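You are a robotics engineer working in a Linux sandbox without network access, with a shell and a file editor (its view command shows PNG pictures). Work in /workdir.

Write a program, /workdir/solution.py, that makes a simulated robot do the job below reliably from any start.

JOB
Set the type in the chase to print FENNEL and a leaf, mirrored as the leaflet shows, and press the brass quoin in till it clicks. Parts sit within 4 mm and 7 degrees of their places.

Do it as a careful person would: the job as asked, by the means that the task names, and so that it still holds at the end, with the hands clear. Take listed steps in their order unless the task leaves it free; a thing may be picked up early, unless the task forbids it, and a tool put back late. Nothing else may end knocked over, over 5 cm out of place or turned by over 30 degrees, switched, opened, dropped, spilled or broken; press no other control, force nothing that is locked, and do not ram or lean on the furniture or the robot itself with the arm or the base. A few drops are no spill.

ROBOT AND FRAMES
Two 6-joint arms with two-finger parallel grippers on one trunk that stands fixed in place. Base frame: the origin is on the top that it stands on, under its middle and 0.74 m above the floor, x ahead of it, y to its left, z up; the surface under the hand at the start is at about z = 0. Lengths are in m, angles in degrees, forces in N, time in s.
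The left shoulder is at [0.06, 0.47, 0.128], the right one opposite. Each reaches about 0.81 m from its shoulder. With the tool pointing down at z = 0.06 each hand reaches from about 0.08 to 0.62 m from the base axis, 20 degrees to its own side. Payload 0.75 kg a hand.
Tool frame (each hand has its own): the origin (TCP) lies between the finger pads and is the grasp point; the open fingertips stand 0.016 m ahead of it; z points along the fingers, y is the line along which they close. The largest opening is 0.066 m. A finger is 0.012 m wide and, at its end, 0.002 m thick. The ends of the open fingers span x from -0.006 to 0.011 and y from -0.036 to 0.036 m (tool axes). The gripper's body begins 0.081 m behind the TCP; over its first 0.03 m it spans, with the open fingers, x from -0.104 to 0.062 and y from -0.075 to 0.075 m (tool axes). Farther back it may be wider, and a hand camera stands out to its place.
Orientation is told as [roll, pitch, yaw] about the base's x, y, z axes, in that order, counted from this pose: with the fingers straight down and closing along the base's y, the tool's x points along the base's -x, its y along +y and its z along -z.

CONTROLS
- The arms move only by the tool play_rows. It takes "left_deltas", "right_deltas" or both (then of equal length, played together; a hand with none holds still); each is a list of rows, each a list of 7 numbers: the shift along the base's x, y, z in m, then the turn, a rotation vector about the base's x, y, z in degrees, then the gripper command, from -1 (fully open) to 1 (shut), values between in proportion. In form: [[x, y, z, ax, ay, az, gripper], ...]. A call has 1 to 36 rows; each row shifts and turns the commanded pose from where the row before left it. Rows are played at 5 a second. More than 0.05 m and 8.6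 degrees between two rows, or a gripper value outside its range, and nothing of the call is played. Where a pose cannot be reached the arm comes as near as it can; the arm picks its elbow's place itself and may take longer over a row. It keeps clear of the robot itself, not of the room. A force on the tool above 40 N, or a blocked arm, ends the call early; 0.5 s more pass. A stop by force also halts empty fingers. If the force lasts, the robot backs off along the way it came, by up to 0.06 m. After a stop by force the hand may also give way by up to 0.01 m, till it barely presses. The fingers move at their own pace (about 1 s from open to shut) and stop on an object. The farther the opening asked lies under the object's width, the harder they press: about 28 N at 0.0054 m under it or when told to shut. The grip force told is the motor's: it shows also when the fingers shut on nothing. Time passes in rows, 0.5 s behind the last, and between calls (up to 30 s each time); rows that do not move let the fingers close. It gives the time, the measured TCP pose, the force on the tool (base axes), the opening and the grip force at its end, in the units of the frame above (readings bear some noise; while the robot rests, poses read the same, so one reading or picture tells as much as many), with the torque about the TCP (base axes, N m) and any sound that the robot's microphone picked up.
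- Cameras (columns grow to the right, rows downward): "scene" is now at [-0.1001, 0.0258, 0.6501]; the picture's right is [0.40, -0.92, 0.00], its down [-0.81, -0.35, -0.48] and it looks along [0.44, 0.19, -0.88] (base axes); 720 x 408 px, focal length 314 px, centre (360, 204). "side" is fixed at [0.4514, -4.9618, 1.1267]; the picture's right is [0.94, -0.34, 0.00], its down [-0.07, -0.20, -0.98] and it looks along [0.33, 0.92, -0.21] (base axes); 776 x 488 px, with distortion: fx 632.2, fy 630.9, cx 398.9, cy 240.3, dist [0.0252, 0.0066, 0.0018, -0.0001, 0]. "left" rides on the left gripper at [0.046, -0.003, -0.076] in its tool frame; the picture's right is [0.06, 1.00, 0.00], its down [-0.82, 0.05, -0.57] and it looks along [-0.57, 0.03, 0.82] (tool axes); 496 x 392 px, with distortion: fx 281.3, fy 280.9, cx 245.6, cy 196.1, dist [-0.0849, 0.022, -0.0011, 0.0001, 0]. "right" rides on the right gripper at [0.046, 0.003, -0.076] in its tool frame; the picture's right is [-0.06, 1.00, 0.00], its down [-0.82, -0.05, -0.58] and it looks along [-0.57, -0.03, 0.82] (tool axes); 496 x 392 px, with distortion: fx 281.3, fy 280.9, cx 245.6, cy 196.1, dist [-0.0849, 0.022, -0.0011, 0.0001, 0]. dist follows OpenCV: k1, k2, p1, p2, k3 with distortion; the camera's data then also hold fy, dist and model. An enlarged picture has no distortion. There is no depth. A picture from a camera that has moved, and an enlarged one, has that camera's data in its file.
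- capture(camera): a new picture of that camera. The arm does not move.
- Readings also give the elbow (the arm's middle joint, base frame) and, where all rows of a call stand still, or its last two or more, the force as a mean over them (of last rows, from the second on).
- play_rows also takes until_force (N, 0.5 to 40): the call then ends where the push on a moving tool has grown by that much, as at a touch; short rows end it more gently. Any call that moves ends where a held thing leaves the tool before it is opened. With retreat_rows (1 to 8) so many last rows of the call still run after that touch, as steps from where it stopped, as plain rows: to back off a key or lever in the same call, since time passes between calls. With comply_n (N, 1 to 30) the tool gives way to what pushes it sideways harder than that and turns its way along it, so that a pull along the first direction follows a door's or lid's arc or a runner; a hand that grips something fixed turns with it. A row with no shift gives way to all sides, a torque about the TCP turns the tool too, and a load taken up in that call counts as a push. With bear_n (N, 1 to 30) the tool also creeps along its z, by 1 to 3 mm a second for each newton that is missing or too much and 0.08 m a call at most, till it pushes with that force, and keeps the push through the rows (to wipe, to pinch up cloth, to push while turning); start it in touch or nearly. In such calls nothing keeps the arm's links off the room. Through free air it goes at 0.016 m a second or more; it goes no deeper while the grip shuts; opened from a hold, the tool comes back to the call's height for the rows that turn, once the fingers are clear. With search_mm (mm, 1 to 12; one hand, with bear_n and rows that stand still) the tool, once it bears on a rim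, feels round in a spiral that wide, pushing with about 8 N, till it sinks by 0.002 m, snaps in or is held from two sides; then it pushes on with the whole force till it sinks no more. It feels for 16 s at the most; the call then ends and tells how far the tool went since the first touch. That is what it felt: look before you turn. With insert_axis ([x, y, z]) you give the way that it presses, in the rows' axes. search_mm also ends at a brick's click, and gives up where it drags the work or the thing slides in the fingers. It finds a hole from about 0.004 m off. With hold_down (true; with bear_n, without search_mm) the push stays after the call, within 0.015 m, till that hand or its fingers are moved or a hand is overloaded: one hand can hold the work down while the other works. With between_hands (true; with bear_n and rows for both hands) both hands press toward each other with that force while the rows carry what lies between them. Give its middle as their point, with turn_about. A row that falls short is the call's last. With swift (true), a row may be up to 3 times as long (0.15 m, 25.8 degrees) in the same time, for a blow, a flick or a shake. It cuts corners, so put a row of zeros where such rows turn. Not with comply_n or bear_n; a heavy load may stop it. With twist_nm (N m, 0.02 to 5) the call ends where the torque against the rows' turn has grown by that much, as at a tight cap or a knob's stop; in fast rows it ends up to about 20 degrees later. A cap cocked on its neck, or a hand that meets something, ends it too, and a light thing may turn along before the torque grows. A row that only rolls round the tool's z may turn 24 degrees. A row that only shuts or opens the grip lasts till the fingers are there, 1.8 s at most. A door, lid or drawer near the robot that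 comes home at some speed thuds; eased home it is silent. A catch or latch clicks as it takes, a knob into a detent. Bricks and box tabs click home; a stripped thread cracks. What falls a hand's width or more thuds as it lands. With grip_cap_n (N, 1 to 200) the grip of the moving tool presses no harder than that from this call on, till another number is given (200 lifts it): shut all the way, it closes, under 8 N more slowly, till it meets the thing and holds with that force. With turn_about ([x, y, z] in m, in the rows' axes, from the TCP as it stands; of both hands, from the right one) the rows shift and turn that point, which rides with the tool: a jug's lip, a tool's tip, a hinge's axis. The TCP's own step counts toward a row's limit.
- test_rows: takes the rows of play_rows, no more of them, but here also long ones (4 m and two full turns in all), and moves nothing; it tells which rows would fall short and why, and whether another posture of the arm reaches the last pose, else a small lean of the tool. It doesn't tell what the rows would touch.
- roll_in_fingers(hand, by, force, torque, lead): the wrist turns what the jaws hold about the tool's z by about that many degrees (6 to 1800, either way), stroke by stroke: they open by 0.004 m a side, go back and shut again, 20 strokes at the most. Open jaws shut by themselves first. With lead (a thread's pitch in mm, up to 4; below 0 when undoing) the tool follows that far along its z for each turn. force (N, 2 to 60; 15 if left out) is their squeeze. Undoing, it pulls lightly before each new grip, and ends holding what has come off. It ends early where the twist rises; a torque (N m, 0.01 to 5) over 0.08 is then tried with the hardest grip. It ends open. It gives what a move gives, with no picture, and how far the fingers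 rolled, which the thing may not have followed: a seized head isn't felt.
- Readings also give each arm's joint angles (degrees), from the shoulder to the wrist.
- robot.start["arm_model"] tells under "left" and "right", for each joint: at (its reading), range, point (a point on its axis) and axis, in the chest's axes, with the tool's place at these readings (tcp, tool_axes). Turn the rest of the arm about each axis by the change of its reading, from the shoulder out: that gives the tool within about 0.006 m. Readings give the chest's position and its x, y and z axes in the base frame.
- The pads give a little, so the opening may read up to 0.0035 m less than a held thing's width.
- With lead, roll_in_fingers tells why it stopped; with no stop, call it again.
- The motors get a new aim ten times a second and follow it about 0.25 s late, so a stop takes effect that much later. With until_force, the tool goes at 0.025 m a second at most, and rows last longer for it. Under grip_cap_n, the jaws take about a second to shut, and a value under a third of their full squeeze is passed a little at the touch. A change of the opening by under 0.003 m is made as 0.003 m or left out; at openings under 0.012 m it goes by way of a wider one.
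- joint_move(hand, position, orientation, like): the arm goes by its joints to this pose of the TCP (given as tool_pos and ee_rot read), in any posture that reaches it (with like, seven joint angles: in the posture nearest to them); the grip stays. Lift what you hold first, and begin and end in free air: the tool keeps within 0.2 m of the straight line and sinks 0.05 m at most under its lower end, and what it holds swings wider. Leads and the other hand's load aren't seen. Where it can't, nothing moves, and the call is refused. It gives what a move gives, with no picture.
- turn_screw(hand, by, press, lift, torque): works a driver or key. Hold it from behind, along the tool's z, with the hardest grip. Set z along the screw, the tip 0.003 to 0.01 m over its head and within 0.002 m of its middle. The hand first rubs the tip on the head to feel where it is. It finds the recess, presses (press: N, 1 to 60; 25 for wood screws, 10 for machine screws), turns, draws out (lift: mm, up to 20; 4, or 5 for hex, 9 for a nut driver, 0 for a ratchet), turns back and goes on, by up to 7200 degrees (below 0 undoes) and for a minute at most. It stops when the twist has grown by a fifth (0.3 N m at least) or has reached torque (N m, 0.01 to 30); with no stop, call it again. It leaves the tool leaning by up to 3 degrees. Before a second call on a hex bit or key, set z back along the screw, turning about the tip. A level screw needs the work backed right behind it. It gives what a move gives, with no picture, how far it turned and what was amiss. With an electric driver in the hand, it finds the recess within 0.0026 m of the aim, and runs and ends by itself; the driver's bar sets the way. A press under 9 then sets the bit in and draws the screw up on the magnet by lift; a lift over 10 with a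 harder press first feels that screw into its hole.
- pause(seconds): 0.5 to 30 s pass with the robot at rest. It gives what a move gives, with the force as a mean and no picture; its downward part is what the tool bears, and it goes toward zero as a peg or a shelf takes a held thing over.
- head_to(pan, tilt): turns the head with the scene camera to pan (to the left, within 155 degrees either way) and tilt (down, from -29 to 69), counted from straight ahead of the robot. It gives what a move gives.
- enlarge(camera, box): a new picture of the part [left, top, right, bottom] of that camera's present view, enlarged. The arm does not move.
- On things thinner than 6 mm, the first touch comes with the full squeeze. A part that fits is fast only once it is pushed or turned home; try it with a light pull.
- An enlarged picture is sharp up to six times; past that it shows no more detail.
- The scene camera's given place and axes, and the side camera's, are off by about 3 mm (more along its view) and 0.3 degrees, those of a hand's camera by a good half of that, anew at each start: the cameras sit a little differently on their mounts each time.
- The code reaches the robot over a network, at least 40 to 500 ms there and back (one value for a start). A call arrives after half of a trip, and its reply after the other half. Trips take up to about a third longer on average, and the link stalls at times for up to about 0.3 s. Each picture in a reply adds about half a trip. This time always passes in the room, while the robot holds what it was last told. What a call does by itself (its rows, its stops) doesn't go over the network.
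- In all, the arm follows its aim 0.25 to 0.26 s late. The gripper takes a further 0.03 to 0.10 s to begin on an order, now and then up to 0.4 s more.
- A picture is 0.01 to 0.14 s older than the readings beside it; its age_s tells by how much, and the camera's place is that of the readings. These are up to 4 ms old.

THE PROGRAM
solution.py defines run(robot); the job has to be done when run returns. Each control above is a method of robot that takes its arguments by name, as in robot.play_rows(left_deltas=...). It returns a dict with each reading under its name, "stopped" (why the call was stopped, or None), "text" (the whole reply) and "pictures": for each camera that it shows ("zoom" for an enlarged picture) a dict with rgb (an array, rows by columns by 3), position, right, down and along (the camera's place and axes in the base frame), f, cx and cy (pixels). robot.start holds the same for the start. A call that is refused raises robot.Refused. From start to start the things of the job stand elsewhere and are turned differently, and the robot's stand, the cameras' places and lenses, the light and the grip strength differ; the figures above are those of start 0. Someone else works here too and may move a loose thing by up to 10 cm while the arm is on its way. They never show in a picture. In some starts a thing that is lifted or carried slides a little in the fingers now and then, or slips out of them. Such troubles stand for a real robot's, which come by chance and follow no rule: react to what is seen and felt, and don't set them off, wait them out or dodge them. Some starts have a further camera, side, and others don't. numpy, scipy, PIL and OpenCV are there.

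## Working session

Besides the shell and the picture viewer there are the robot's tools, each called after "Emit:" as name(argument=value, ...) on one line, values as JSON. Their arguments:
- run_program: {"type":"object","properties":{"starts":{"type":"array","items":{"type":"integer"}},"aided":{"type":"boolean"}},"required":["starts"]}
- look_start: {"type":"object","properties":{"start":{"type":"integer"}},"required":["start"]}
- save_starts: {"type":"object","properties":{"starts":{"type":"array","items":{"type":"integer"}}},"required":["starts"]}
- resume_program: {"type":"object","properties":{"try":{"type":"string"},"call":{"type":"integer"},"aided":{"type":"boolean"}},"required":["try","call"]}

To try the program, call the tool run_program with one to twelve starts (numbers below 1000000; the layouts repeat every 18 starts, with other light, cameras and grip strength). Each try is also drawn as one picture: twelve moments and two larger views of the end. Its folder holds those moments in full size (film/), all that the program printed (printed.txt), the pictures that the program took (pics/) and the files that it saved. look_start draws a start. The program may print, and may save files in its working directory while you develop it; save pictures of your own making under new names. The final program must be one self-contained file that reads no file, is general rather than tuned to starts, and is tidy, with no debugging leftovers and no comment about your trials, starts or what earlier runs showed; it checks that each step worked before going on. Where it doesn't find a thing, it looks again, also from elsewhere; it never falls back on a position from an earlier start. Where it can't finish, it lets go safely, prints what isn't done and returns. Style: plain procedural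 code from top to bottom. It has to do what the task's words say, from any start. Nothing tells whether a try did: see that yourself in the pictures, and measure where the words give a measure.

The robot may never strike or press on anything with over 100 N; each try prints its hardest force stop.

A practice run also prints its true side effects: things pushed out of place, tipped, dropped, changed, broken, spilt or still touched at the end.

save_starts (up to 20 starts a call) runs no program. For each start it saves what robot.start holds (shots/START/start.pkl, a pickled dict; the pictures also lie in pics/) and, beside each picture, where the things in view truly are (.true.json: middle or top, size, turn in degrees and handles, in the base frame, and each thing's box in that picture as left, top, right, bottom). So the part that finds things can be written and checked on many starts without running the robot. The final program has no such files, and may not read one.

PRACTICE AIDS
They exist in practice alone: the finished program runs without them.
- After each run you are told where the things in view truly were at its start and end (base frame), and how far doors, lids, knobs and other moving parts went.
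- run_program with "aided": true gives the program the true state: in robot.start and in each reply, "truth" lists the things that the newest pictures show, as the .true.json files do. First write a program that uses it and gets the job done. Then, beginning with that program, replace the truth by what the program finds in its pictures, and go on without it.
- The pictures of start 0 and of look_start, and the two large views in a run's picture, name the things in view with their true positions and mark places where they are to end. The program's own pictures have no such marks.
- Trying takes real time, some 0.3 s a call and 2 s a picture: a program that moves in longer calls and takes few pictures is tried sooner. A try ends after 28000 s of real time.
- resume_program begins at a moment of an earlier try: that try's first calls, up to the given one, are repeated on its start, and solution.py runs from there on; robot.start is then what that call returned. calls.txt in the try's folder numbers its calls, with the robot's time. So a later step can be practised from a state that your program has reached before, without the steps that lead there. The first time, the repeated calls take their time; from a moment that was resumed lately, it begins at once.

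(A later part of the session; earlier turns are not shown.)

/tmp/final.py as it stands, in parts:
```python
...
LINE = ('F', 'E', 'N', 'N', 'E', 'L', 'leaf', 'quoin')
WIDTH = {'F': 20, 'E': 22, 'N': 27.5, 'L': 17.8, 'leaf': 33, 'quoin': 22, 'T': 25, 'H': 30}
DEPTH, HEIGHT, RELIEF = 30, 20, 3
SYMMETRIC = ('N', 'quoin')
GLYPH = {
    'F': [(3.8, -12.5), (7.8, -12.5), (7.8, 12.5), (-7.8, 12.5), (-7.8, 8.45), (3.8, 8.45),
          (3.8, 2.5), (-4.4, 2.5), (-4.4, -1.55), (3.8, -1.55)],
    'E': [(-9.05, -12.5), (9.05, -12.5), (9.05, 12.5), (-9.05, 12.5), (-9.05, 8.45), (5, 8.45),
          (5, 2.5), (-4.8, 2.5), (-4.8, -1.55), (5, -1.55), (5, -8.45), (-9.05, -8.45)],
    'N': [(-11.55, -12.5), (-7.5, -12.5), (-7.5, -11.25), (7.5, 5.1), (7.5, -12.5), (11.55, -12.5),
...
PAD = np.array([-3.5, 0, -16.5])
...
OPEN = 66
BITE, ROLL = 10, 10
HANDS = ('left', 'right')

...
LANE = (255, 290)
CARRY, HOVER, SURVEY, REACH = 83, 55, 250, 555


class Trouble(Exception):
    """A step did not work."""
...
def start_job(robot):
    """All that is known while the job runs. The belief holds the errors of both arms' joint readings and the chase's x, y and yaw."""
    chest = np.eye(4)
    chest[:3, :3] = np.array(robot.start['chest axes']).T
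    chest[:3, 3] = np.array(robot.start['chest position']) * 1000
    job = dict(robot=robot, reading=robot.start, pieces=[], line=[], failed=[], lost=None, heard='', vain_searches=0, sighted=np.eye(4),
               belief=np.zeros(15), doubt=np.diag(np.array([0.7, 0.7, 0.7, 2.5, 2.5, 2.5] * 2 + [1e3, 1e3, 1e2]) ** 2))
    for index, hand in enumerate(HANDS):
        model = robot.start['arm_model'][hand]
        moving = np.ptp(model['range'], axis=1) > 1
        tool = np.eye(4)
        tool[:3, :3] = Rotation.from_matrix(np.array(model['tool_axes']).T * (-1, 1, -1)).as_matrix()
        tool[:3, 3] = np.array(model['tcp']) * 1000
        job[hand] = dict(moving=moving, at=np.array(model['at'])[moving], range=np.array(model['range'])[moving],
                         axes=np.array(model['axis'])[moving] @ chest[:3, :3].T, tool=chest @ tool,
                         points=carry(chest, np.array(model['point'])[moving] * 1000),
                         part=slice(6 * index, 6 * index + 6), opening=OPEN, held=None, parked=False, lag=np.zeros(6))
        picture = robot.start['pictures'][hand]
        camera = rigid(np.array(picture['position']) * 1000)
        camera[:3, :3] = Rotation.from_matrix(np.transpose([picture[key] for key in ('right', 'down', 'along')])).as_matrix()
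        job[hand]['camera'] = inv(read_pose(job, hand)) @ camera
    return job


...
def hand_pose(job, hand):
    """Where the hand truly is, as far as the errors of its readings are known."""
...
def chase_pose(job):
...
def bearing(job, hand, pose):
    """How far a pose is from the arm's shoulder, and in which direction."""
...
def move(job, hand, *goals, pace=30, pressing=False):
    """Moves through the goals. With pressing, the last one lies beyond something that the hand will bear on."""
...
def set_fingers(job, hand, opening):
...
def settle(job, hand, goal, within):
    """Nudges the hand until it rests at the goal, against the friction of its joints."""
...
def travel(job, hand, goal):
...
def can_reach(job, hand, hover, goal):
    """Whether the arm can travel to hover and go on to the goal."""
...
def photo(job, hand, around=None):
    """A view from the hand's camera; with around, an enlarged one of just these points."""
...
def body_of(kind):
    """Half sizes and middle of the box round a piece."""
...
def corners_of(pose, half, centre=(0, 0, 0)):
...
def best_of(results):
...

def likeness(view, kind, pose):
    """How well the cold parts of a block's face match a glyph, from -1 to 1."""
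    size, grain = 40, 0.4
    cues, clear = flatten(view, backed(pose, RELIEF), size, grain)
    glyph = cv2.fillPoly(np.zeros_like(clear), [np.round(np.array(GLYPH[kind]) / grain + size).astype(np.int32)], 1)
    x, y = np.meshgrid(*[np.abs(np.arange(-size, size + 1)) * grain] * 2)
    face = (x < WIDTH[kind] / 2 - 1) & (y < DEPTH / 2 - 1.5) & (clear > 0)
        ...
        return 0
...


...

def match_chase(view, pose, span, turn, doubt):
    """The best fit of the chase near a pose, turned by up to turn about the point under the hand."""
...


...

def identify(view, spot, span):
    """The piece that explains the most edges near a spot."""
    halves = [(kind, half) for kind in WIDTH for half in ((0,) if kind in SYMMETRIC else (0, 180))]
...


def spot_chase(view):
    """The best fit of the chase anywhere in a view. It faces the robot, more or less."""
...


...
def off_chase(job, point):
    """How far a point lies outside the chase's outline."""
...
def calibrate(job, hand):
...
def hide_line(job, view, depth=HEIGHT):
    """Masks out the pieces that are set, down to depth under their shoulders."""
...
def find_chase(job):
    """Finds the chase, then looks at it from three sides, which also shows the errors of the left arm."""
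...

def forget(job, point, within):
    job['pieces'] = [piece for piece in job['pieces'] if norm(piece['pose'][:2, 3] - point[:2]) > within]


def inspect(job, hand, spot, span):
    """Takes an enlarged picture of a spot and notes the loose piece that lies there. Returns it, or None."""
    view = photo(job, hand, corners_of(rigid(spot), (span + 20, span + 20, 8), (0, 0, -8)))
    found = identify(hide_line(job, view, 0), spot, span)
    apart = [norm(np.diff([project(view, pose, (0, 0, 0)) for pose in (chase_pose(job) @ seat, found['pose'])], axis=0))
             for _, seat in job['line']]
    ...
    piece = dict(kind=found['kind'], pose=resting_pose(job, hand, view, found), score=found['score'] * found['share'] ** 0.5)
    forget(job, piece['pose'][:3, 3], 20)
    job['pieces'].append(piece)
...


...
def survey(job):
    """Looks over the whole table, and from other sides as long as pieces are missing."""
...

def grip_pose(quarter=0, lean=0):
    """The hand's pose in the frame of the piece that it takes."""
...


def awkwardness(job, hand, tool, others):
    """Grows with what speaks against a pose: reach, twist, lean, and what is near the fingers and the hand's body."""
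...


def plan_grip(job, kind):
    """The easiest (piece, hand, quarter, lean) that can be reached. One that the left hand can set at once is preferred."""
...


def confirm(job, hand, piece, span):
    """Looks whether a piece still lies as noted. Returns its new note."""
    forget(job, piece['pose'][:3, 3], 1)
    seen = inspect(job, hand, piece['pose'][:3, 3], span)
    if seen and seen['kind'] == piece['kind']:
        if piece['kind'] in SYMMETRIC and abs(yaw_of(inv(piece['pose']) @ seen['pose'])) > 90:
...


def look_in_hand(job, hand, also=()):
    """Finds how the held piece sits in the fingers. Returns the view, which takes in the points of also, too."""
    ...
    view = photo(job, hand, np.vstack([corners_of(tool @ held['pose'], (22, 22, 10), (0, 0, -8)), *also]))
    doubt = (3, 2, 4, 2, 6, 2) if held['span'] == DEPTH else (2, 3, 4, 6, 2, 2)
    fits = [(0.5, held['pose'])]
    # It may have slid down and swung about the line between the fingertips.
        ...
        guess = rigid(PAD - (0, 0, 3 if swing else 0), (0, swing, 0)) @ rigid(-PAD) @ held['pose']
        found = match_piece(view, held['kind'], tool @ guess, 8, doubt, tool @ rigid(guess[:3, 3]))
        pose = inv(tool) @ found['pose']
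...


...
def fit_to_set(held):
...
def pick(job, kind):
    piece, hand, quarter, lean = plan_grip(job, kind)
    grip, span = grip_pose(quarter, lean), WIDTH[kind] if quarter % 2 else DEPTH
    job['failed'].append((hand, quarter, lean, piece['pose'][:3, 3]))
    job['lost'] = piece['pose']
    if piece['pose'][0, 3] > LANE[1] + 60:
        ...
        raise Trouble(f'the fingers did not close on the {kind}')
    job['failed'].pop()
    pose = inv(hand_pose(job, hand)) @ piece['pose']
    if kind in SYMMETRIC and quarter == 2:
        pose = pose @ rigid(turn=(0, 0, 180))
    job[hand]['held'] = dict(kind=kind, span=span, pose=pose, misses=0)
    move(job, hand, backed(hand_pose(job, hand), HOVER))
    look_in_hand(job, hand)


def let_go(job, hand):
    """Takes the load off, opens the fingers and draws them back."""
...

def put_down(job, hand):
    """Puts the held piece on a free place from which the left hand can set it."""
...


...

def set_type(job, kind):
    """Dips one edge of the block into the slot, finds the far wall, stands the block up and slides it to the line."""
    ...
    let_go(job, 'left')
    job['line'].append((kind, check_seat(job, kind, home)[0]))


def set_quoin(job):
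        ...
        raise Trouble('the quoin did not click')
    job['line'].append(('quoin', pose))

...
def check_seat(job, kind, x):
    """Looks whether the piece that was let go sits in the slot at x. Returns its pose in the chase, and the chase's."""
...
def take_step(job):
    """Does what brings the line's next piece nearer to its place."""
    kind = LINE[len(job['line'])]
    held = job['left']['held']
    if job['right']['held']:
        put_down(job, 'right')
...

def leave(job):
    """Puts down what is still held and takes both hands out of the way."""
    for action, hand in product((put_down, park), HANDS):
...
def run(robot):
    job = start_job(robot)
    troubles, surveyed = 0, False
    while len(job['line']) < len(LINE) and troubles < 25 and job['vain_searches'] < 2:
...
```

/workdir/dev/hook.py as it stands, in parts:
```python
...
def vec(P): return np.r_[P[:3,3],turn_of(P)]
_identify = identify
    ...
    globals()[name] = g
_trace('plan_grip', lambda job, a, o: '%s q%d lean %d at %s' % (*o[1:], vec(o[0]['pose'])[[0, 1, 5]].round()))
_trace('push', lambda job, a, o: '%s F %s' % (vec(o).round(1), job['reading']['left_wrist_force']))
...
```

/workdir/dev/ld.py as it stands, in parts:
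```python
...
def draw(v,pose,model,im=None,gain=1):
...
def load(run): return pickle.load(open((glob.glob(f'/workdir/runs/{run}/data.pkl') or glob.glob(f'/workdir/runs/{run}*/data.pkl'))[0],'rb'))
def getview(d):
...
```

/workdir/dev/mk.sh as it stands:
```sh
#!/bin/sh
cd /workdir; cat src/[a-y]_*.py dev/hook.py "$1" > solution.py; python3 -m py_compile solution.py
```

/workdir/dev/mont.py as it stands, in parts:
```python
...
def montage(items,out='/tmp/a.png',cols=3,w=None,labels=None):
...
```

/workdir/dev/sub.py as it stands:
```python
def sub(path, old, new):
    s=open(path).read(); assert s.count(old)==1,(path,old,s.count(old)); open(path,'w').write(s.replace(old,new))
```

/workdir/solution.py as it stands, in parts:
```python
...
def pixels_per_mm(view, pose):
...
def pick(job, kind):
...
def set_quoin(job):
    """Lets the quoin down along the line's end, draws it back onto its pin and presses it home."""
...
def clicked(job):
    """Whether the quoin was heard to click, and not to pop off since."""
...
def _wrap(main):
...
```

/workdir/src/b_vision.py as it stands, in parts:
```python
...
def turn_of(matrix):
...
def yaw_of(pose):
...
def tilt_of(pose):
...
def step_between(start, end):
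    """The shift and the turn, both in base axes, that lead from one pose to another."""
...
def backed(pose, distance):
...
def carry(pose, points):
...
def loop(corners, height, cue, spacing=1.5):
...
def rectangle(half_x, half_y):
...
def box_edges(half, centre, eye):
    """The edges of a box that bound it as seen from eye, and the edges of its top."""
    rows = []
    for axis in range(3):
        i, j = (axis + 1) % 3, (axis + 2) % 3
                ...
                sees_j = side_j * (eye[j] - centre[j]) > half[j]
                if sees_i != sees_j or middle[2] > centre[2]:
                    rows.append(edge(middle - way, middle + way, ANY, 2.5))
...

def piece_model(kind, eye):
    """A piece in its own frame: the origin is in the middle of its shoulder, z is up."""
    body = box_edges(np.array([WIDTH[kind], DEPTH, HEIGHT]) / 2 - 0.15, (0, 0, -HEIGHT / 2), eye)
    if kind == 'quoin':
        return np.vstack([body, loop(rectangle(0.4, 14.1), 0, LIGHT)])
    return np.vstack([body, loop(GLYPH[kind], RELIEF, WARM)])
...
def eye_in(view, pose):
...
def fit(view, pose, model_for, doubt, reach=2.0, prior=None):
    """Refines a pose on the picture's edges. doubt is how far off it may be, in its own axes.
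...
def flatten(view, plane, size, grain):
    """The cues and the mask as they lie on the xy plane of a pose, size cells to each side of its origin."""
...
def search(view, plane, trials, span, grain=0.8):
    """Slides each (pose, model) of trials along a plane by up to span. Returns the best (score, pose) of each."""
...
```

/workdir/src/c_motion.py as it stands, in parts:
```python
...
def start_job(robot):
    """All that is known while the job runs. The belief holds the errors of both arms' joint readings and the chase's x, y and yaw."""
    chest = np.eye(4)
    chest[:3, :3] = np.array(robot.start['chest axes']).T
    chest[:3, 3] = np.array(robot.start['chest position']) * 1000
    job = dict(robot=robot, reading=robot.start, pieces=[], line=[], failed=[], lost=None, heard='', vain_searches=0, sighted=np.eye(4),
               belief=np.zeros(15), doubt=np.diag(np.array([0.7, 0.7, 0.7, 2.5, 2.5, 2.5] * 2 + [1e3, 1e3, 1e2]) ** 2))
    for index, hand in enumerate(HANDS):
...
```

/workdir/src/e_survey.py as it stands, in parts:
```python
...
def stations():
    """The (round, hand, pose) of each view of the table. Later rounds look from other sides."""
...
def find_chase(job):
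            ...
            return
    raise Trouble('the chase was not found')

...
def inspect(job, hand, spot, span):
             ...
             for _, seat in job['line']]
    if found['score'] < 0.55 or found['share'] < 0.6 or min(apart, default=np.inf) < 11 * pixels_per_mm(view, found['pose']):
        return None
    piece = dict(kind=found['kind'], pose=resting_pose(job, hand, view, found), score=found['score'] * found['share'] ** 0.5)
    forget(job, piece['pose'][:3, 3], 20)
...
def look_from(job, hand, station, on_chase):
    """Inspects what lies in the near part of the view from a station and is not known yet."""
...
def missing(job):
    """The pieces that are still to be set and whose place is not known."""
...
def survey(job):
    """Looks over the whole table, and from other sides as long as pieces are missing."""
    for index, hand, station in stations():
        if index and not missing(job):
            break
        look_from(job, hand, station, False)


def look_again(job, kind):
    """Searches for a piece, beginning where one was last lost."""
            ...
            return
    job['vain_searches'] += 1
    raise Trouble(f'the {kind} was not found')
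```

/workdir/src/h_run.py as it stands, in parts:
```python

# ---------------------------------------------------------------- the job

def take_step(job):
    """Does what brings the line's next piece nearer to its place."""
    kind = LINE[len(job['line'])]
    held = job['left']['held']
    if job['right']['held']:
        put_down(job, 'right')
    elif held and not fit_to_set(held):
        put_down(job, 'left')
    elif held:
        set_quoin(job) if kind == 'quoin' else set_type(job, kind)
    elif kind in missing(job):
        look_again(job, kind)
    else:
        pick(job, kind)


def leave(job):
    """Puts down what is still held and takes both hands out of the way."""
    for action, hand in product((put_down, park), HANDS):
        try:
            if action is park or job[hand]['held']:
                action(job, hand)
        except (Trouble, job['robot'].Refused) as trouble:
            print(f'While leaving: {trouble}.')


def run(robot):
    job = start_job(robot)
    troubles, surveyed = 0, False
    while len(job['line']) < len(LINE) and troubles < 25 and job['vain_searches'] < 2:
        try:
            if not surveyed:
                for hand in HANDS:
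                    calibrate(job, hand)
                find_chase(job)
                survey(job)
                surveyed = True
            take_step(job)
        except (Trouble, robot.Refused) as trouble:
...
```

View /tmp/a.png

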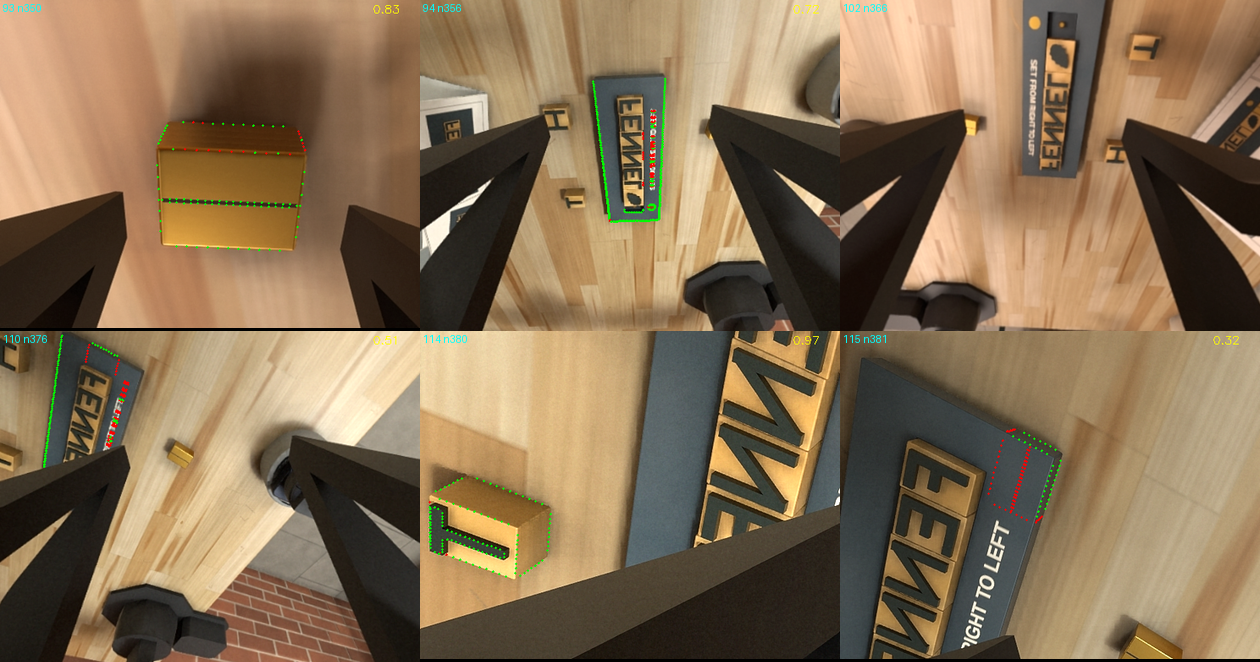

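```bash
cd /workdir && cp -r src dev/src_020 && python3 - <<'E'
exec(open('dev/sub.py').read())
# ---- constants
sub('src/a_head.py', """SYMMETRIC = ('N', 'quoin')
""", """SYMMETRIC = ('N', 'quoin')
# The turns that bring each of a piece's faces to the top; the first leaves it upright.
TURNS = ((0, 0, 0), (90, 0, 0), (-90, 0, 0), (0, 90, 0), (0, -90, 0), (180, 0, 0))
""")
sub('src/a_head.py', "BITE, ROLL = 10, 10\n", "BITE, ROLL, LEAN = 10, 10, 30\n")

# ---- models
sub('src/b_vision.py', '''    """The edges of a box that bound it as seen from eye, and the edges of its top."""
    rows = []
''', '''    """The edges of a box that bound it as seen from eye, and those of the face that is turned to it."""
    rows, facing = [], np.abs(eye - centre).argmax()
''')
sub('src/b_vision.py', "if sees_i != sees_j or middle[2] > centre[2]:", "if sees_i != sees_j or (sees_i and axis != facing):")
sub('src/b_vision.py', '''def piece_model(kind, eye):''', '''def shows_top(eye):
    return eye[2] > 0.2 * norm(eye)


def piece_model(kind, eye):''')
sub('src/b_vision.py', '''    if kind == 'quoin':
        return np.vstack([body, loop(rectangle(0.4''', '''    if not shows_top(eye):
        return body
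    if kind == 'quoin':
        return np.vstack([body, loop(rectangle(0.4''')

# ---- finding
s = open('src/d_find.py').read()
a, b = s.index('def likeness('), s.index('def match_chase(')
s = s[:a] + '''def about_middle(turn):
    """Turns a piece about the middle of its body."""
    return rigid((0, 0, -HEIGHT / 2), turn) @ rigid((0, 0, HEIGHT / 2))


def spot_of(pose):
    """Where a piece's origin would be if it were turned upright."""
    return carry(pose, (0, 0, -HEIGHT / 2)) + (0, 0, HEIGHT / 2)


def toppled(pose):
    return tilt_of(pose) > 45


def likeness(view, kind, pose):
    """How well a piece's top shows its mark, up to 1: the cold parts of a glyph, or the quoin's dark seam."""
    size, grain = 40, 0.4
    if not shows_top(eye_in(view, pose)):
        return 0.6
    if kind == 'quoin':
        cues = flatten(view, pose, size, grain)[0]
        across = np.median(cues[size - 25:size + 26, size - 6:size + 7, 1], axis=0)
        return np.clip(8 * (min(across[0], across[-1]) - across[4:9].min()), 0, 0.8)
    cues, clear = flatten(view, backed(pose, RELIEF), size, grain)
    glyph = cv2.fillPoly(np.zeros_like(clear), [np.round(np.array(GLYPH[kind]) / grain + size).astype(np.int32)], 1)
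    x, y = np.meshgrid(*[np.abs(np.arange(-size, size + 1)) * grain] * 2)
    face = (x < WIDTH[kind] / 2 - 1) & (y < DEPTH / 2 - 1.5) & (clear > 0)
    if face.sum() < 200 or glyph[face].std() * cues[face, 0].std() == 0:
        return 0
    return -np.corrcoef(glyph[face], cues[face, 0])[0, 1]


def match_piece(view, kind, pose, span, doubt, frame=np.eye(4)):
    """The best fit of a piece near a pose. It is sought along the xy plane of frame, in whose axes doubt is given."""
    def model_for(eye):
        return piece_model(kind, eye)
    plane = rigid(pose[:3, 3], turn_of(frame))
    in_plane = inv(plane) @ pose
    doubt = (np.reshape(doubt, (2, 3)) @ in_plane[:3, :3] ** 2).ravel()
    model = model_for(eye_in(view, pose))
    trials = [(plane @ rigid(turn=(0, 0, yaw)) @ in_plane, model) for yaw in (-7, -3.5, 0, 3.5, 7)]
    guess = best_of(search(view, plane, trials, span, 0.6))
    found = fit(view, fit(view, guess, model_for, doubt)['pose'], model_for, doubt, 1, guess)
    return dict(found, kind=kind, score=found['score'] + 0.6 * (likeness(view, kind, found['pose']) - 0.8))


''' + s[b:]
a, b = s.index('def identify('), s.index('def spot_chase(')
s = s[:a] + '''def identify(view, spot, span, kinds, turns):
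    """The piece that explains the most edges near a spot, if it is of one of the kinds and lies with one of the turns."""
    fits = []
    for kind, turn, half in product(kinds, turns, (0, 180)):
        if not (half and kind in SYMMETRIC):
            poses = [rigid(spot, (0, 0, half + yaw)) @ about_middle(turn) for yaw in range(0, 180, 10)]
            guess = best_of(search(view, rigid(spot), [(pose, piece_model(kind, eye_in(view, pose))) for pose in poses], span, 1))
            fits.append(match_piece(view, kind, guess, 3, (5, 5, 6, 3, 3, 8)))
    return max(fits, key=lambda found: (found['score'] - 0.5) * found['seen'])


''' + s[b:]
open('src/d_find.py', 'w').write(s)

# ---- survey
sub('src/e_survey.py', '''    view = photo(job, hand, corners_of(rigid(spot), (span + 20, span + 20, 8), (0, 0, -8)))
    found = identify(hide_line(job, view, 0), spot, span)
''', '''    view = hide_line(job, photo(job, hand, corners_of(rigid(spot), (span + 20, span + 20, 8), (0, 0, -8))), 0)
    found = identify(view, spot, span, WIDTH, TURNS[:1])
    if found['score'] < 0.55 and job['handled']:
        found = identify(view, spot, span, [next_kind(job)], TURNS[1:])
''')
sub('src/e_survey.py', '''def forget(job, point, within):
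    job['pieces'] = [piece for piece in job['pieces'] if norm(piece['pose'][:2, 3] - point[:2]) > within]
''', '''def next_kind(job):
    return LINE[len(job['line'])]


def forget(job, pose, within):
    job['pieces'] = [piece for piece in job['pieces'] if norm((spot_of(piece['pose']) - spot_of(pose))[:2]) > within]
''')
sub('src/e_survey.py', "forget(job, piece['pose'][:3, 3], 20)", "forget(job, piece['pose'], 20)")
sub('src/c_motion.py', "line=[], failed=[], lost=None,", "line=[], tried=[], handled=False, lost=None,")

# ---- handling
s = open('src/f_handle.py').read()
a, b = s.index('def grip_pose('), s.index('def awkwardness(')
s = s[:a] + '''def grip_pose(quarter=0, lean=0, turn=TURNS[0]):
    """The hand's pose in the frame of the piece that it takes, from the side that turn points to."""
    return rigid((0, 0, -BITE), turn) @ rigid(turn=(0, 0, 90 * quarter)) @ rigid(turn=(0, lean, 0)) @ rigid(-PAD)


''' + s[b:]
a, b = s.index('def plan_grip('), s.index('def look_in_hand(')
s = s[:a] + '''def grips_for(pose):
    """The (quarter, lean, grip) with which a piece may be taken. One that has toppled is to be turned up in the hand."""
    turn = min(TURNS, key=lambda turn: tilt_of(pose @ rigid(turn=turn)))
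    leans = (-40, 0) if toppled(pose) else (0, 15, -15, LEAN, -LEAN)
    grips = [(quarter, lean, grip_pose(quarter, lean, turn)) for quarter, lean in product(range(4), leans)]
    return [(quarter, lean, grip) for quarter, lean, grip in grips if abs(grip[2, 1]) < 0.5]


def plan_grip(job, kind):
    """The easiest (piece, hand, grip) that can be reached. One that the left hand can set at once is preferred."""
    options, line = [], [dict(pose=chase_pose(job) @ pose) for _, pose in job['line']]
    for piece in [piece for piece in job['pieces'] if piece['kind'] == kind]:
        others = [other for other in job['pieces'] if other is not piece] + line
        for hand, (quarter, lean, grip) in product(HANDS, grips_for(piece['pose'])):
            tool = piece['pose'] @ grip
            at_once = hand == 'left' and tilt_of(grip) < 1 and quarter in ((0, 2) if kind in SYMMETRIC else (0,))
            cost = awkwardness(job, hand, tool, others) - 45 * at_once - 50 * piece['score'] + 3 * max(0, tilt_of(grip) - 50)
            for old_hand, old_tool in job['tried']:
                change = step_between(old_tool, tool)
                if old_hand == hand and norm(change[:3]) < 25 and abs(change[5]) < 45:
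                    cost += 80 if norm(change[3:5]) < 8 else 40
            options.append((cost, piece, hand, grip))
    for _, piece, hand, grip in sorted(options, key=lambda option: option[0])[:30]:
        if can_reach(job, hand, backed(piece['pose'] @ grip, HOVER), backed(piece['pose'] @ grip, -2)):
            return piece, hand, grip
    job['pieces'] = [piece for piece in job['pieces'] if piece['kind'] != kind]
    raise Trouble(f'the {kind} is out of reach')


def half_turned(pose, like):
    """Of a pose and its half turn, the one that is nearer to like."""
    return pose @ rigid(turn=(0, 0, 180)) if abs(yaw_of(inv(like) @ pose)) > 90 else pose


def confirm(job, hand, piece, span):
    """Looks whether a piece still lies as noted. Returns its new note."""
    forget(job, piece['pose'], 1)
    seen = inspect(job, hand, spot_of(piece['pose']), span)
    if seen and seen['kind'] == piece['kind']:
        if piece['kind'] in SYMMETRIC or toppled(piece['pose']):
            seen['pose'] = half_turned(seen['pose'], piece['pose'])
        if np.abs(step_between(piece['pose'], seen['pose'])).max() < span:
            return seen
    raise Trouble(f'the {piece["kind"]} does not lie where it did')


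''' + s[b:]
open('src/f_handle.py', 'w').write(s)
sub('src/f_handle.py', """    doubt = (3, 2, 4, 2, 6, 2) if held['span'] == DEPTH else (2, 3, 4, 6, 2, 2)
""", "")
sub('src/f_handle.py', "tool @ guess, 8, doubt, tool @ rigid(guess[:3, 3]))", "tool @ guess, 8, (3, 2, 4, 2, 6, 2), tool)")
sub('src/f_handle.py', """    piece, hand, quarter, lean = plan_grip(job, kind)
    grip, span = grip_pose(quarter, lean), WIDTH[kind] if quarter % 2 else DEPTH
    job['failed'].append((hand, quarter, lean, piece['pose'][:3, 3]))
""", """    piece, hand, grip = plan_grip(job, kind)
    span = np.abs(grip[:2, 1]) @ (WIDTH[kind], DEPTH)
    job['tried'].append((hand, piece['pose'] @ grip))
""")
sub('src/f_handle.py', """    forget(job, piece['pose'][:3, 3], 1)
    set_fingers(job, hand, 0)
""", """    forget(job, piece['pose'], 1)
    job['handled'] = True
    set_fingers(job, hand, 0)
""")
sub('src/f_handle.py', """    job['failed'].pop()
    pose = inv(hand_pose(job, hand)) @ piece['pose']
    if kind in SYMMETRIC and quarter == 2:
        pose = pose @ rigid(turn=(0, 0, 180))
    job[hand]['held'] = dict(kind=kind, span=span, pose=pose, misses=0)
""", """    pose = inv(hand_pose(job, hand)) @ piece['pose']
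    job[hand]['held'] = dict(kind=kind, span=span, pose=half_turned(pose, np.eye(4)) if kind in SYMMETRIC else pose, misses=0)
    if hand == 'left' and fit_to_set(job[hand]['held']):
        job['tried'].pop()
""")
s = open('src/f_handle.py').read()
a = s.index('def put_down(')
s = s[:a] + '''def landing(held):
    """The hand's pose, in the frame of a place on the table, when the held piece touches down there.

    The piece is upright, or as nearly so as the hand can lean; let go, it falls the rest of the way.
    """
    swing = np.degrees(np.arctan2(held['pose'][0, 2], held['pose'][2, 2]))
    pose = about_middle(held['pose'][1, :3] * (swing - np.clip(swing, -LEAN, LEAN)))
    sunk = corners_of(pose, *body_of(held['kind']))[:, 2].min() + HEIGHT
    return rigid((0, 0, -sunk)) @ pose @ inv(held['pose'])


def free_place(job, hand):
    """A place where the held piece can be put down, and from which the left hand can set it."""
    grip, here = landing(job[hand]['held']), hand_pose(job, hand)[:2, 3]
    options = []
    for point in product(range(100, 340, 15), range(-130, 400, 15), [HEIGHT]):
        room = min([off_chase(job, point) + 15] + [norm(piece['pose'][:2, 3] - point[:2]) for piece in job['pieces']])
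        if room > 45 and max(bearing(job, side, rigid(point))[0] for side in ('left', hand)) < 590:
            tried = sum(norm(tool[:2, 3] - point[:2]) < 35 for _, tool in job['tried'])
            for place in (rigid(point, (0, 0, yaw)) for yaw in (-135, -90, -45, 0, 45, 180)):
                cost = sum(awkwardness(job, side, place @ way, job['pieces']) for side, way in (('left', grip_pose()), (hand, grip)))
                options.append((cost + 80 * tried + max(0, 75 - room) + 0.05 * norm(here - point[:2]), place))
    for _, place in sorted(options, key=lambda option: option[0])[:40]:
        if can_reach(job, hand, backed(place @ grip, HOVER), backed(place @ grip, -4)):
            return place
    raise Trouble('there is no free place in reach')


def put_down(job, hand):
    place, held = free_place(job, hand), job[hand]['held']
    travel(job, hand, backed(place @ landing(held), HOVER))
    look_in_hand(job, hand)
    settle(job, hand, backed(place, 14) @ landing(held), 3)
    move(job, hand, backed(place, -3) @ landing(held), pace=4, pressing=True)
    spot = spot_of(hand_pose(job, hand) @ held['pose'])
    let_go(job, hand)
    if not inspect(job, hand, spot, 15):
        raise Trouble('the piece that was put down is not seen')
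'''
open('src/f_handle.py', 'w').write(s)

# ---- the line and the run
sub('src/g_set.py', '''def set_type(job, kind):''', '''def add_to_line(job, kind, pose):
    job['line'].append((kind, pose))
    job.update(tried=[], handled=False)


def set_type(job, kind):''')
sub('src/g_set.py', "job['line'].append((kind, check_seat(job, kind, home)[0]))", "add_to_line(job, kind, check_seat(job, kind, home)[0])")
sub('src/g_set.py', "    job['line'].append(('quoin', pose))", "    add_to_line(job, 'quoin', pose)")
sub('src/h_run.py', """    kind = LINE[len(job['line'])]
    held = job['left']['held']
""", """    kind, held = next_kind(job), job['left']['held']
""")
s = open('src/h_run.py').read()
a, b = s.index('    troubles, surveyed = 0, False'), s.index('    leave(job)\n    undone')
s = s[:a] + '''    surveyed, steps = False, [0] * len(LINE)
    while len(job['line']) < len(LINE) and max(steps) < PATIENCE and job['vain_searches'] < 2:
        steps[len(job['line'])] += 1
        try:
            if not surveyed:
                for hand in HANDS:
                    calibrate(job, hand)
                find_chase(job)
                survey(job)
                surveyed = True
            take_step(job)
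        except (Trouble, robot.Refused) as trouble:
            print(f'Trouble: {trouble}.')
''' + s[b:]
open('src/h_run.py', 'w').write(s)
sub('src/a_head.py', "CARRY, HOVER, SURVEY, REACH = 83, 55, 250, 555\n", "CARRY, HOVER, SURVEY, REACH = 83, 55, 250, 555\n# How many steps may be spent on one piece.\nPATIENCE = 30\n")

# ---- dev hooks
sub('dev/hook.py', "def identify(view, spot, span):\n    f = _identify(view, spot, span)", "def identify(view, spot, span, *a):\n    f = _identify(view, spot, span, *a)")
sub('dev/hook.py', "lambda job, a, o: '%s q%d lean %d at %s' % (*o[1:], vec(o[0]['pose'])[[0, 1, 5]].round()))", "lambda job, a, o: '%s grip yaw %.0f tilt %.0f, hand yaw %.0f tilt %.0f at %s' % (o[1], yaw_of(o[2]), tilt_of(o[2]), yaw_of(o[0]['pose'] @ o[2]), tilt_of(o[0]['pose'] @ o[2]), vec(o[0]['pose']).round()))")
E
cat src/[a-y]_*.py > /tmp/final.py; python3 dev/names.py /tmp/final.py; grep -n "failed" src/*.py; ls dev
```

```text
undefined []
unused []
base.py
e1.py
e2.py
e3.py
e4.py
e5.py
full.py
hook.py
ld.py
leaf.pkl
log.sh
m1.py
m10.py
m11.py
m12.py
m13.py
m14.py
m15.py
m16.py
m17.py
m18.py
m19.py
m2.py
m20.py
m21.py
m22.py
m23.py
m24.py
m25.py
m26.py
m27.py
m28.py
m3.py
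m4.py
m5.py
m6.py
m7.py
m8.py
m9.py
mk.sh
mont.py
names.py
s1.py
show.py
src_020
sub.py
truth.py
vis0.py
```

```bash
cd /workdir && cat > dev/s2.py <<'E'
exec(open('/workdir/dev/ld.py').read())
out=[]
for run in sys.argv[2:]:
    D=load(run)
    for i,d in enumerate(D['views']):
        if 'ident' not in d: continue
        o=d['ident']; v=getview(d); v['clear']=np.unpackbits(d['fits'][0]['clear'])[:v['clear'].size].reshape(v['clear'].shape)
        f=identify(v,o['spot'],o['span'],WIDTH,TURNS[:1])
        r=dict(run=run,i=i,old=(o['kind'],o['score'],o['share']),new=(f['kind'],f['score'],f['share']),d=norm(step_between(o['pose'],f['pose'])[:3]),like=likeness(v,f['kind'],f['pose']),at=f['pose'][:3,3])
        if f['score']<0.55:
            r['top']=[]
            for k in ('quoin',['E','L','leaf','N','F'][i%5]):
                g=identify(v,o['spot'],o['span'],[k],TURNS[1:]); r['top'].append((k,g['score'],g['share']))
        out.append(r)
pickle.dump(out,open(sys.argv[1],'wb'))
E
(OMP_NUM_THREADS=1 OPENBLAS_NUM_THREADS=1 python3 dev/s2.py /tmp/o1.pkl 020_start101 020_start102 020_start103 020_start104 020_start105 019_start34 019_start36 & OMP_NUM_THREADS=1 OPENBLAS_NUM_THREADS=1 python3 dev/s2.py /tmp/o2.pkl 020_start106 020_start107 020_start108 020_start109 020_start110 020_start112 019_start50; wait) ; cat > dev/s3.py <<'E'
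import pickle,numpy as np
np.set_printoptions(precision=2,suppress=True,linewidth=200)
R=pickle.load(open('/tmp/o1.pkl','rb'))+pickle.load(open('/tmp/o2.pkl','rb'))
print(len(R))
for r in R:
    if r['old'][1]>0.55 and (r['old'][0]!=r['new'][0] or r['new'][1]<r['old'][1]-0.06 or r['d']>1.5) or r['old'][1]<0.55<r['new'][1]:
        print(r['run'],r['i'],'%s %.2f %.2f'%r['old'],'-> %s %.2f %.2f'%r['new'],'d %.1f like %.2f'%(r['d'],r['like']),r['at'].round())
print('quoin like',np.sort([r['like'] for r in R if r['old'][0]=='quoin' and r['old'][1]>0.65])[:12])
T=sorted([(t[1],t[0],t[2],r['run'],r['i'],r['at'].round()) for r in R for t in r.get('top',[])],key=lambda t:-t[0])
print(len(T))
for t in T[:14]: print('%.2f %s %.2f'%t[:3],*t[3:])
E
python3 dev/s3.py
```

```text
813
020_start101 107 quoin 0.83 0.47 -> quoin 0.35 0.47 d 0.1 like 0.00 [155.  60.  19.]
020_start103 24 quoin 0.85 0.26 -> L 0.74 0.34 d 1.9 like 0.71 [ 86. 297.  19.]
020_start104 12 quoin 0.75 0.53 -> N 0.50 0.37 d 3.2 like 0.63 [395. -44.  19.]
020_start104 51 N 0.56 1.00 -> N 0.58 1.00 d 2.2 like 0.80 [410. 258.  16.]
019_start34 11 quoin 0.86 0.55 -> quoin 0.38 0.55 d 0.0 like 0.00 [378. -50.  16.]
019_start34 93 quoin 0.93 0.42 -> quoin 0.45 0.42 d 0.0 like 0.00 [384. -50.  17.]
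020_start107 14 E 0.91 0.38 -> E 0.91 0.38 d 1.8 like 0.91 [402. -39.  21.]
020_start109 74 L 0.87 0.39 -> H 0.87 0.28 d 5.6 like 0.94 [108. -53.  21.]
020_start110 107 quoin 0.91 1.00 -> quoin 0.79 1.00 d 2.0 like 0.80 [129. -67.  20.]
019_start50 9 quoin 0.82 0.57 -> N 0.44 0.43 d 2.8 like 0.54 [395. -43.  20.]
019_start50 53 N 0.54 1.00 -> N 0.59 1.00 d 0.8 like 0.86 [409. 259.  17.]
019_start50 83 L 0.79 1.00 -> L 0.74 1.00 d 1.8 like 0.89 [280. -69.  19.]
019_start50 102 quoin 0.86 0.46 -> quoin 0.41 0.46 d 0.0 like 0.05 [389. -47.  21.]
019_start50 105 quoin 0.96 0.27 -> quoin 0.48 0.27 d 0.0 like 0.00 [269.  20.  38.]
quoin like [0.   0.   0.   0.   0.05 0.54 0.63 0.71 0.75 0.8  0.8  0.8 ]
432
0.87 N 0.27 019_start34 98 [276.  81.  41.]
0.84 quoin 0.63 019_start34 93 [384. -50.  17.]
0.84 quoin 0.46 019_start50 105 [269.  20.  38.]
0.84 E 0.46 019_start50 105 [269.  20.  38.]
0.81 quoin 0.78 019_start50 9 [395. -43.  20.]
0.79 quoin 0.72 020_start106 19 [165. 206.  21.]
0.77 quoin 0.59 019_start50 102 [389. -47.  21.]
0.76 quoin 0.68 019_start34 11 [378. -50.  16.]
0.75 quoin 0.68 020_start104 12 [395. -44.  19.]
0.74 F 0.72 020_start106 19 [165. 206.  21.]
0.72 L 0.69 019_start34 11 [378. -50.  16.]
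0.71 leaf 0.56 019_start34 97 [276.  16.  44.]
0.67 L 0.62 020_start109 76 [234.  66.  38.]
0.67 quoin 0.62 020_start109 76 [234.  66.  38.]
```

```bash
cd /workdir && cat > dev/s4.py <<'E'
exec(open('/workdir/dev/ld.py').read())
ims=[];lab=[]
for a in sys.argv[1:]:
    run,i=a.split(':'); d=load(run)['views'][int(i)]; o=d['ident']; v=getview(d)
    f=identify(v,o['spot'],o['span'],WIDTH,TURNS[:1]); g=max(1,110/v['rgb'].mean())
    ims.append(draw(v,f['pose'],lambda e:piece_model(f['kind'],e),gain=g)); lab.append('%s %.2f'%(a,f['score']))
    print(a,eye_in(v,f['pose']).round(),np.r_[f['pose'][:3,3],turn_of(f['pose'])],np.r_[o['pose'][:3,3],turn_of(o['pose'])])
montage(ims,cols=3,labels=lab,w=420)
E
python3 dev/s4.py 020_start110:107 019_start50:83 020_start104:51 019_start50:53 020_start106:19 020_start109:76
```

```text
020_start110:107 [-35.   2. 137.] [128.53 -66.74  20.04   0.61   0.6   45.13] [128.37 -65.9   18.2   -1.29   0.49  44.84]
019_start50:83 [ -6. -33. 126.] [ 279.76  -69.03   19.33   -1.22    0.34 -126.27] [ 279.36  -69.08   21.11    0.55    0.81 -125.67]
020_start104:51 [  5.  -7. 139.] [410.14 257.88  16.29   0.01  -1.89 147.72] [410.27 257.75  18.52  -1.45   0.57 148.17]
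019_start50:53 [  8.  -7. 141.] [409.14 259.11  17.04  -0.4    0.87 147.8 ] [409.55 259.1   16.38  -0.93  -0.29 148.85]
020_start106:19 [-156.   48.  307.] [ 164.93  206.42   21.07    0.7    -1.41 -114.12] [ 163.97  205.45   18.28   -1.36    2.38 -115.25]
020_start109:76 [158.  37. 290.] [224.48  80.91  32.59  -0.23   1.82 -89.3 ] [ 233.72   66.09   37.87   -3.83   -0.34 -179.9 ]
```

View /tmp/a.png

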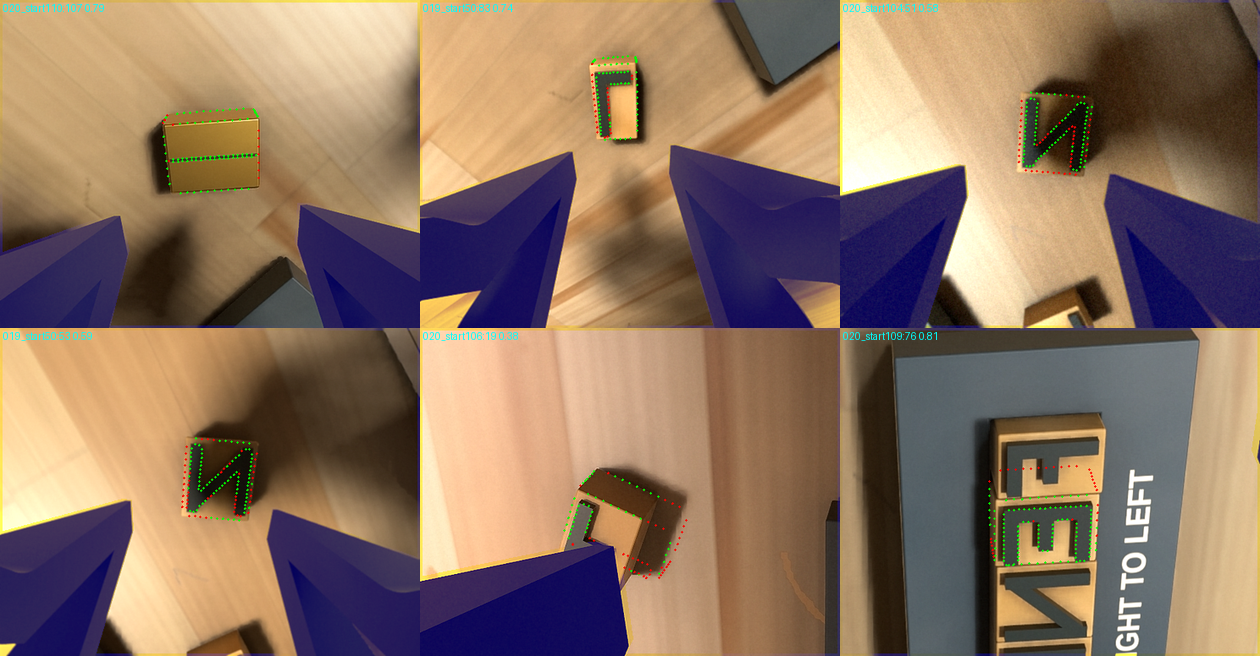

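```bash
cd /workdir && python3 - <<'E'
exec(open('dev/sub.py').read())
sub('src/e_survey.py', '''    if found['score'] < 0.55 or found['share'] < 0.6 or min(apart, default=np.inf) < 11 * pixels_per_mm(view, found['pose']):
        return None
''', '''    is_set = min(apart, default=np.inf) < 11 * pixels_per_mm(view, found['pose'])
    if is_set or found['score'] < 0.55 or found['share'] < (0.85 if toppled(found['pose']) else 0.6):
        return None
''')
sub('src/e_survey.py', '''    """Looks over the whole table, and from other sides as long as pieces are missing."""
    for index, hand, station in stations():
        if index and not missing(job):
            break
        look_from(job, hand, station, False)
''', '''    """Finds the chase and looks over the whole table, also from other sides as long as pieces are missing."""
    for hand in HANDS:
        calibrate(job, hand)
    find_chase(job)
    for index, hand, station in stations():
        if index and not missing(job):
            break
        look_from(job, hand, station, False)
    job['surveyed'] = True
''')
sub('src/e_survey.py', '''    raise Trouble('the chase was not found')''', '''    job['vain_searches'] += 1
    raise Trouble('the chase was not found')''')
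sub('src/c_motion.py', '''    """All that is known while the job runs. The belief holds the errors of both arms' joint readings and the chase's x, y and yaw."""
''', '''    """All that is known while the job runs.

    belief holds the errors of both arms' joint readings and the chase's x, y and yaw; doubt is its covariance.
    pieces lie loose, line holds those that are set. tried, handled and lost are about the piece that is next.
    """
''')
sub('src/c_motion.py', '''    job = dict(robot=robot, reading=robot.start, pieces=[], line=[], tried=[], handled=False, lost=None, heard='', vain_searches=0, sighted=np.eye(4),
               belief=np.zeros(15), doubt=np.diag(np.array([0.7, 0.7, 0.7, 2.5, 2.5, 2.5] * 2 + [1e3, 1e3, 1e2]) ** 2))
''', '''    job = dict(robot=robot, reading=robot.start, heard='', surveyed=False, vain_searches=0,
               pieces=[], line=[], tried=[], handled=False, lost=None, sighted=np.eye(4), belief=np.zeros(15),
               doubt=np.diag(np.array([0.7, 0.7, 0.7, 2.5, 2.5, 2.5] * 2 + [1e3, 1e3, 1e2]) ** 2))
''')
open('src/h_run.py', 'w').write('''

# ---------------------------------------------------------------- the job

def take_step(job):
    """Does what brings the line's next piece nearer to its place."""
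    kind, held = next_kind(job), job['left']['held']
    if not job['surveyed']:
        survey(job)
    elif job['right']['held']:
        put_down(job, 'right')
    elif held and not fit_to_set(held):
        put_down(job, 'left')
    elif held and kind == 'quoin':
        set_quoin(job)
    elif held:
        set_type(job, kind)
    elif kind in missing(job):
        look_again(job, kind)
    else:
        pick(job, kind)


def set_next(job):
    """Works on the line's next piece until it is set or has to be given up. Returns whether it is set."""
    count = len(job['line'])
    for _ in range(PATIENCE):
        try:
            take_step(job)
        except (Trouble, job['robot'].Refused) as trouble:
            print(f'Trouble: {trouble}.')
        if len(job['line']) > count or job['vain_searches'] > 1:
            break
    return len(job['line']) > count


def leave(job):
    """Puts down what is still held and takes both hands out of the way."""
    for action, hand in product((put_down, park), HANDS):
        try:
            if action is park or job[hand]['held']:
                action(job, hand)
        except (Trouble, job['robot'].Refused) as trouble:
            print(f'While leaving: {trouble}.')


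def run(robot):
    job = start_job(robot)
    for _ in LINE:
        if not set_next(job):
            break
    leave(job)
    undone = LINE[len(job['line']):]
    print('Not set: ' + ', '.join(undone) + '.' if undone else 'The line is set and the quoin has clicked.')
''')
E
cat > dev/top.py <<'E'
# practice only: lays each piece on another face before the program's own steps take over
_grips_for = grips_for
_done = set()
def _knock(job, rng, parity):
    global grips_for
    kind = next_kind(job)
    grips_for = lambda pose: [(q, -40, g) for q in range(4) for g in [grip_pose(q, -40, min(TURNS, key=lambda t: tilt_of(pose @ rigid(turn=t))))]
                              if abs(g[2, 1]) < 0.5 and (tilt_of(g) > 100 if toppled(pose) else q % 2 == parity)]
    try: pick(job, kind)
    finally: grips_for = _grips_for
    hand = 'left' if job['left']['held'] else 'right'; held = job[hand]['held']
    swing = np.degrees(np.arctan2(held['pose'][0, 2], held['pose'][2, 2]))
    pose = about_middle(held['pose'][1, :3] * (swing + 30))
    grip = rigid((0, 0, -corners_of(pose, *body_of(kind))[:, 2].min() - HEIGHT + 8)) @ pose @ inv(held['pose'])
    here = spot_of(job['lost'])
    opts = sorted([(max(40, awkwardness(job, hand, p @ grip, job['pieces'])) + rng.random(), k, p) for k, p in enumerate(rigid((*here[:2], HEIGHT), (0, 0, y)) for y in range(7, 360, 25))])
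    for _, _, p in opts:
        if can_reach(job, hand, backed(p @ grip, HOVER), p @ grip): break
    else: raise Trouble('dev: no knock')
    travel(job, hand, backed(p @ grip, HOVER)); settle(job, hand, p @ grip, 3); let_go(job, hand); job['tried'].clear()
    print('KNOCKED', kind, vec(p @ pose).round(), 'top', (p @ pose)[:3, 2].round(1))
_set_next = set_next
def set_next(job):
    if not job['surveyed']: survey(job)
    i = len(job['line']); rng = np.random.default_rng(int(abs(job['belief'][12]) * 1e4) + i)
    if i in _WHICH:
        try:
            if next_kind(job) in missing(job): look_again(job, next_kind(job))
            _knock(job, rng, int(rng.integers(2)))
            if rng.random() < 0.3:
                look_again(job, next_kind(job)); _knock(job, rng, 0)
        except Trouble as t: print('dev trouble', t)
    return _set_next(job)
_WHICH = (0, 3, 5, 6, 7)
_run = run
def main(robot):
    try: _run(robot)
    finally: print(('.' * 150 + '\n') * 14, end='')
run = _wrap(main)
E
sh dev/mk.sh dev/top.py && python3 dev/names.py solution.py
```

```text
undefined []
unused ['_truth', '__getattr__', None, '__init__', 't0', '_done']
```

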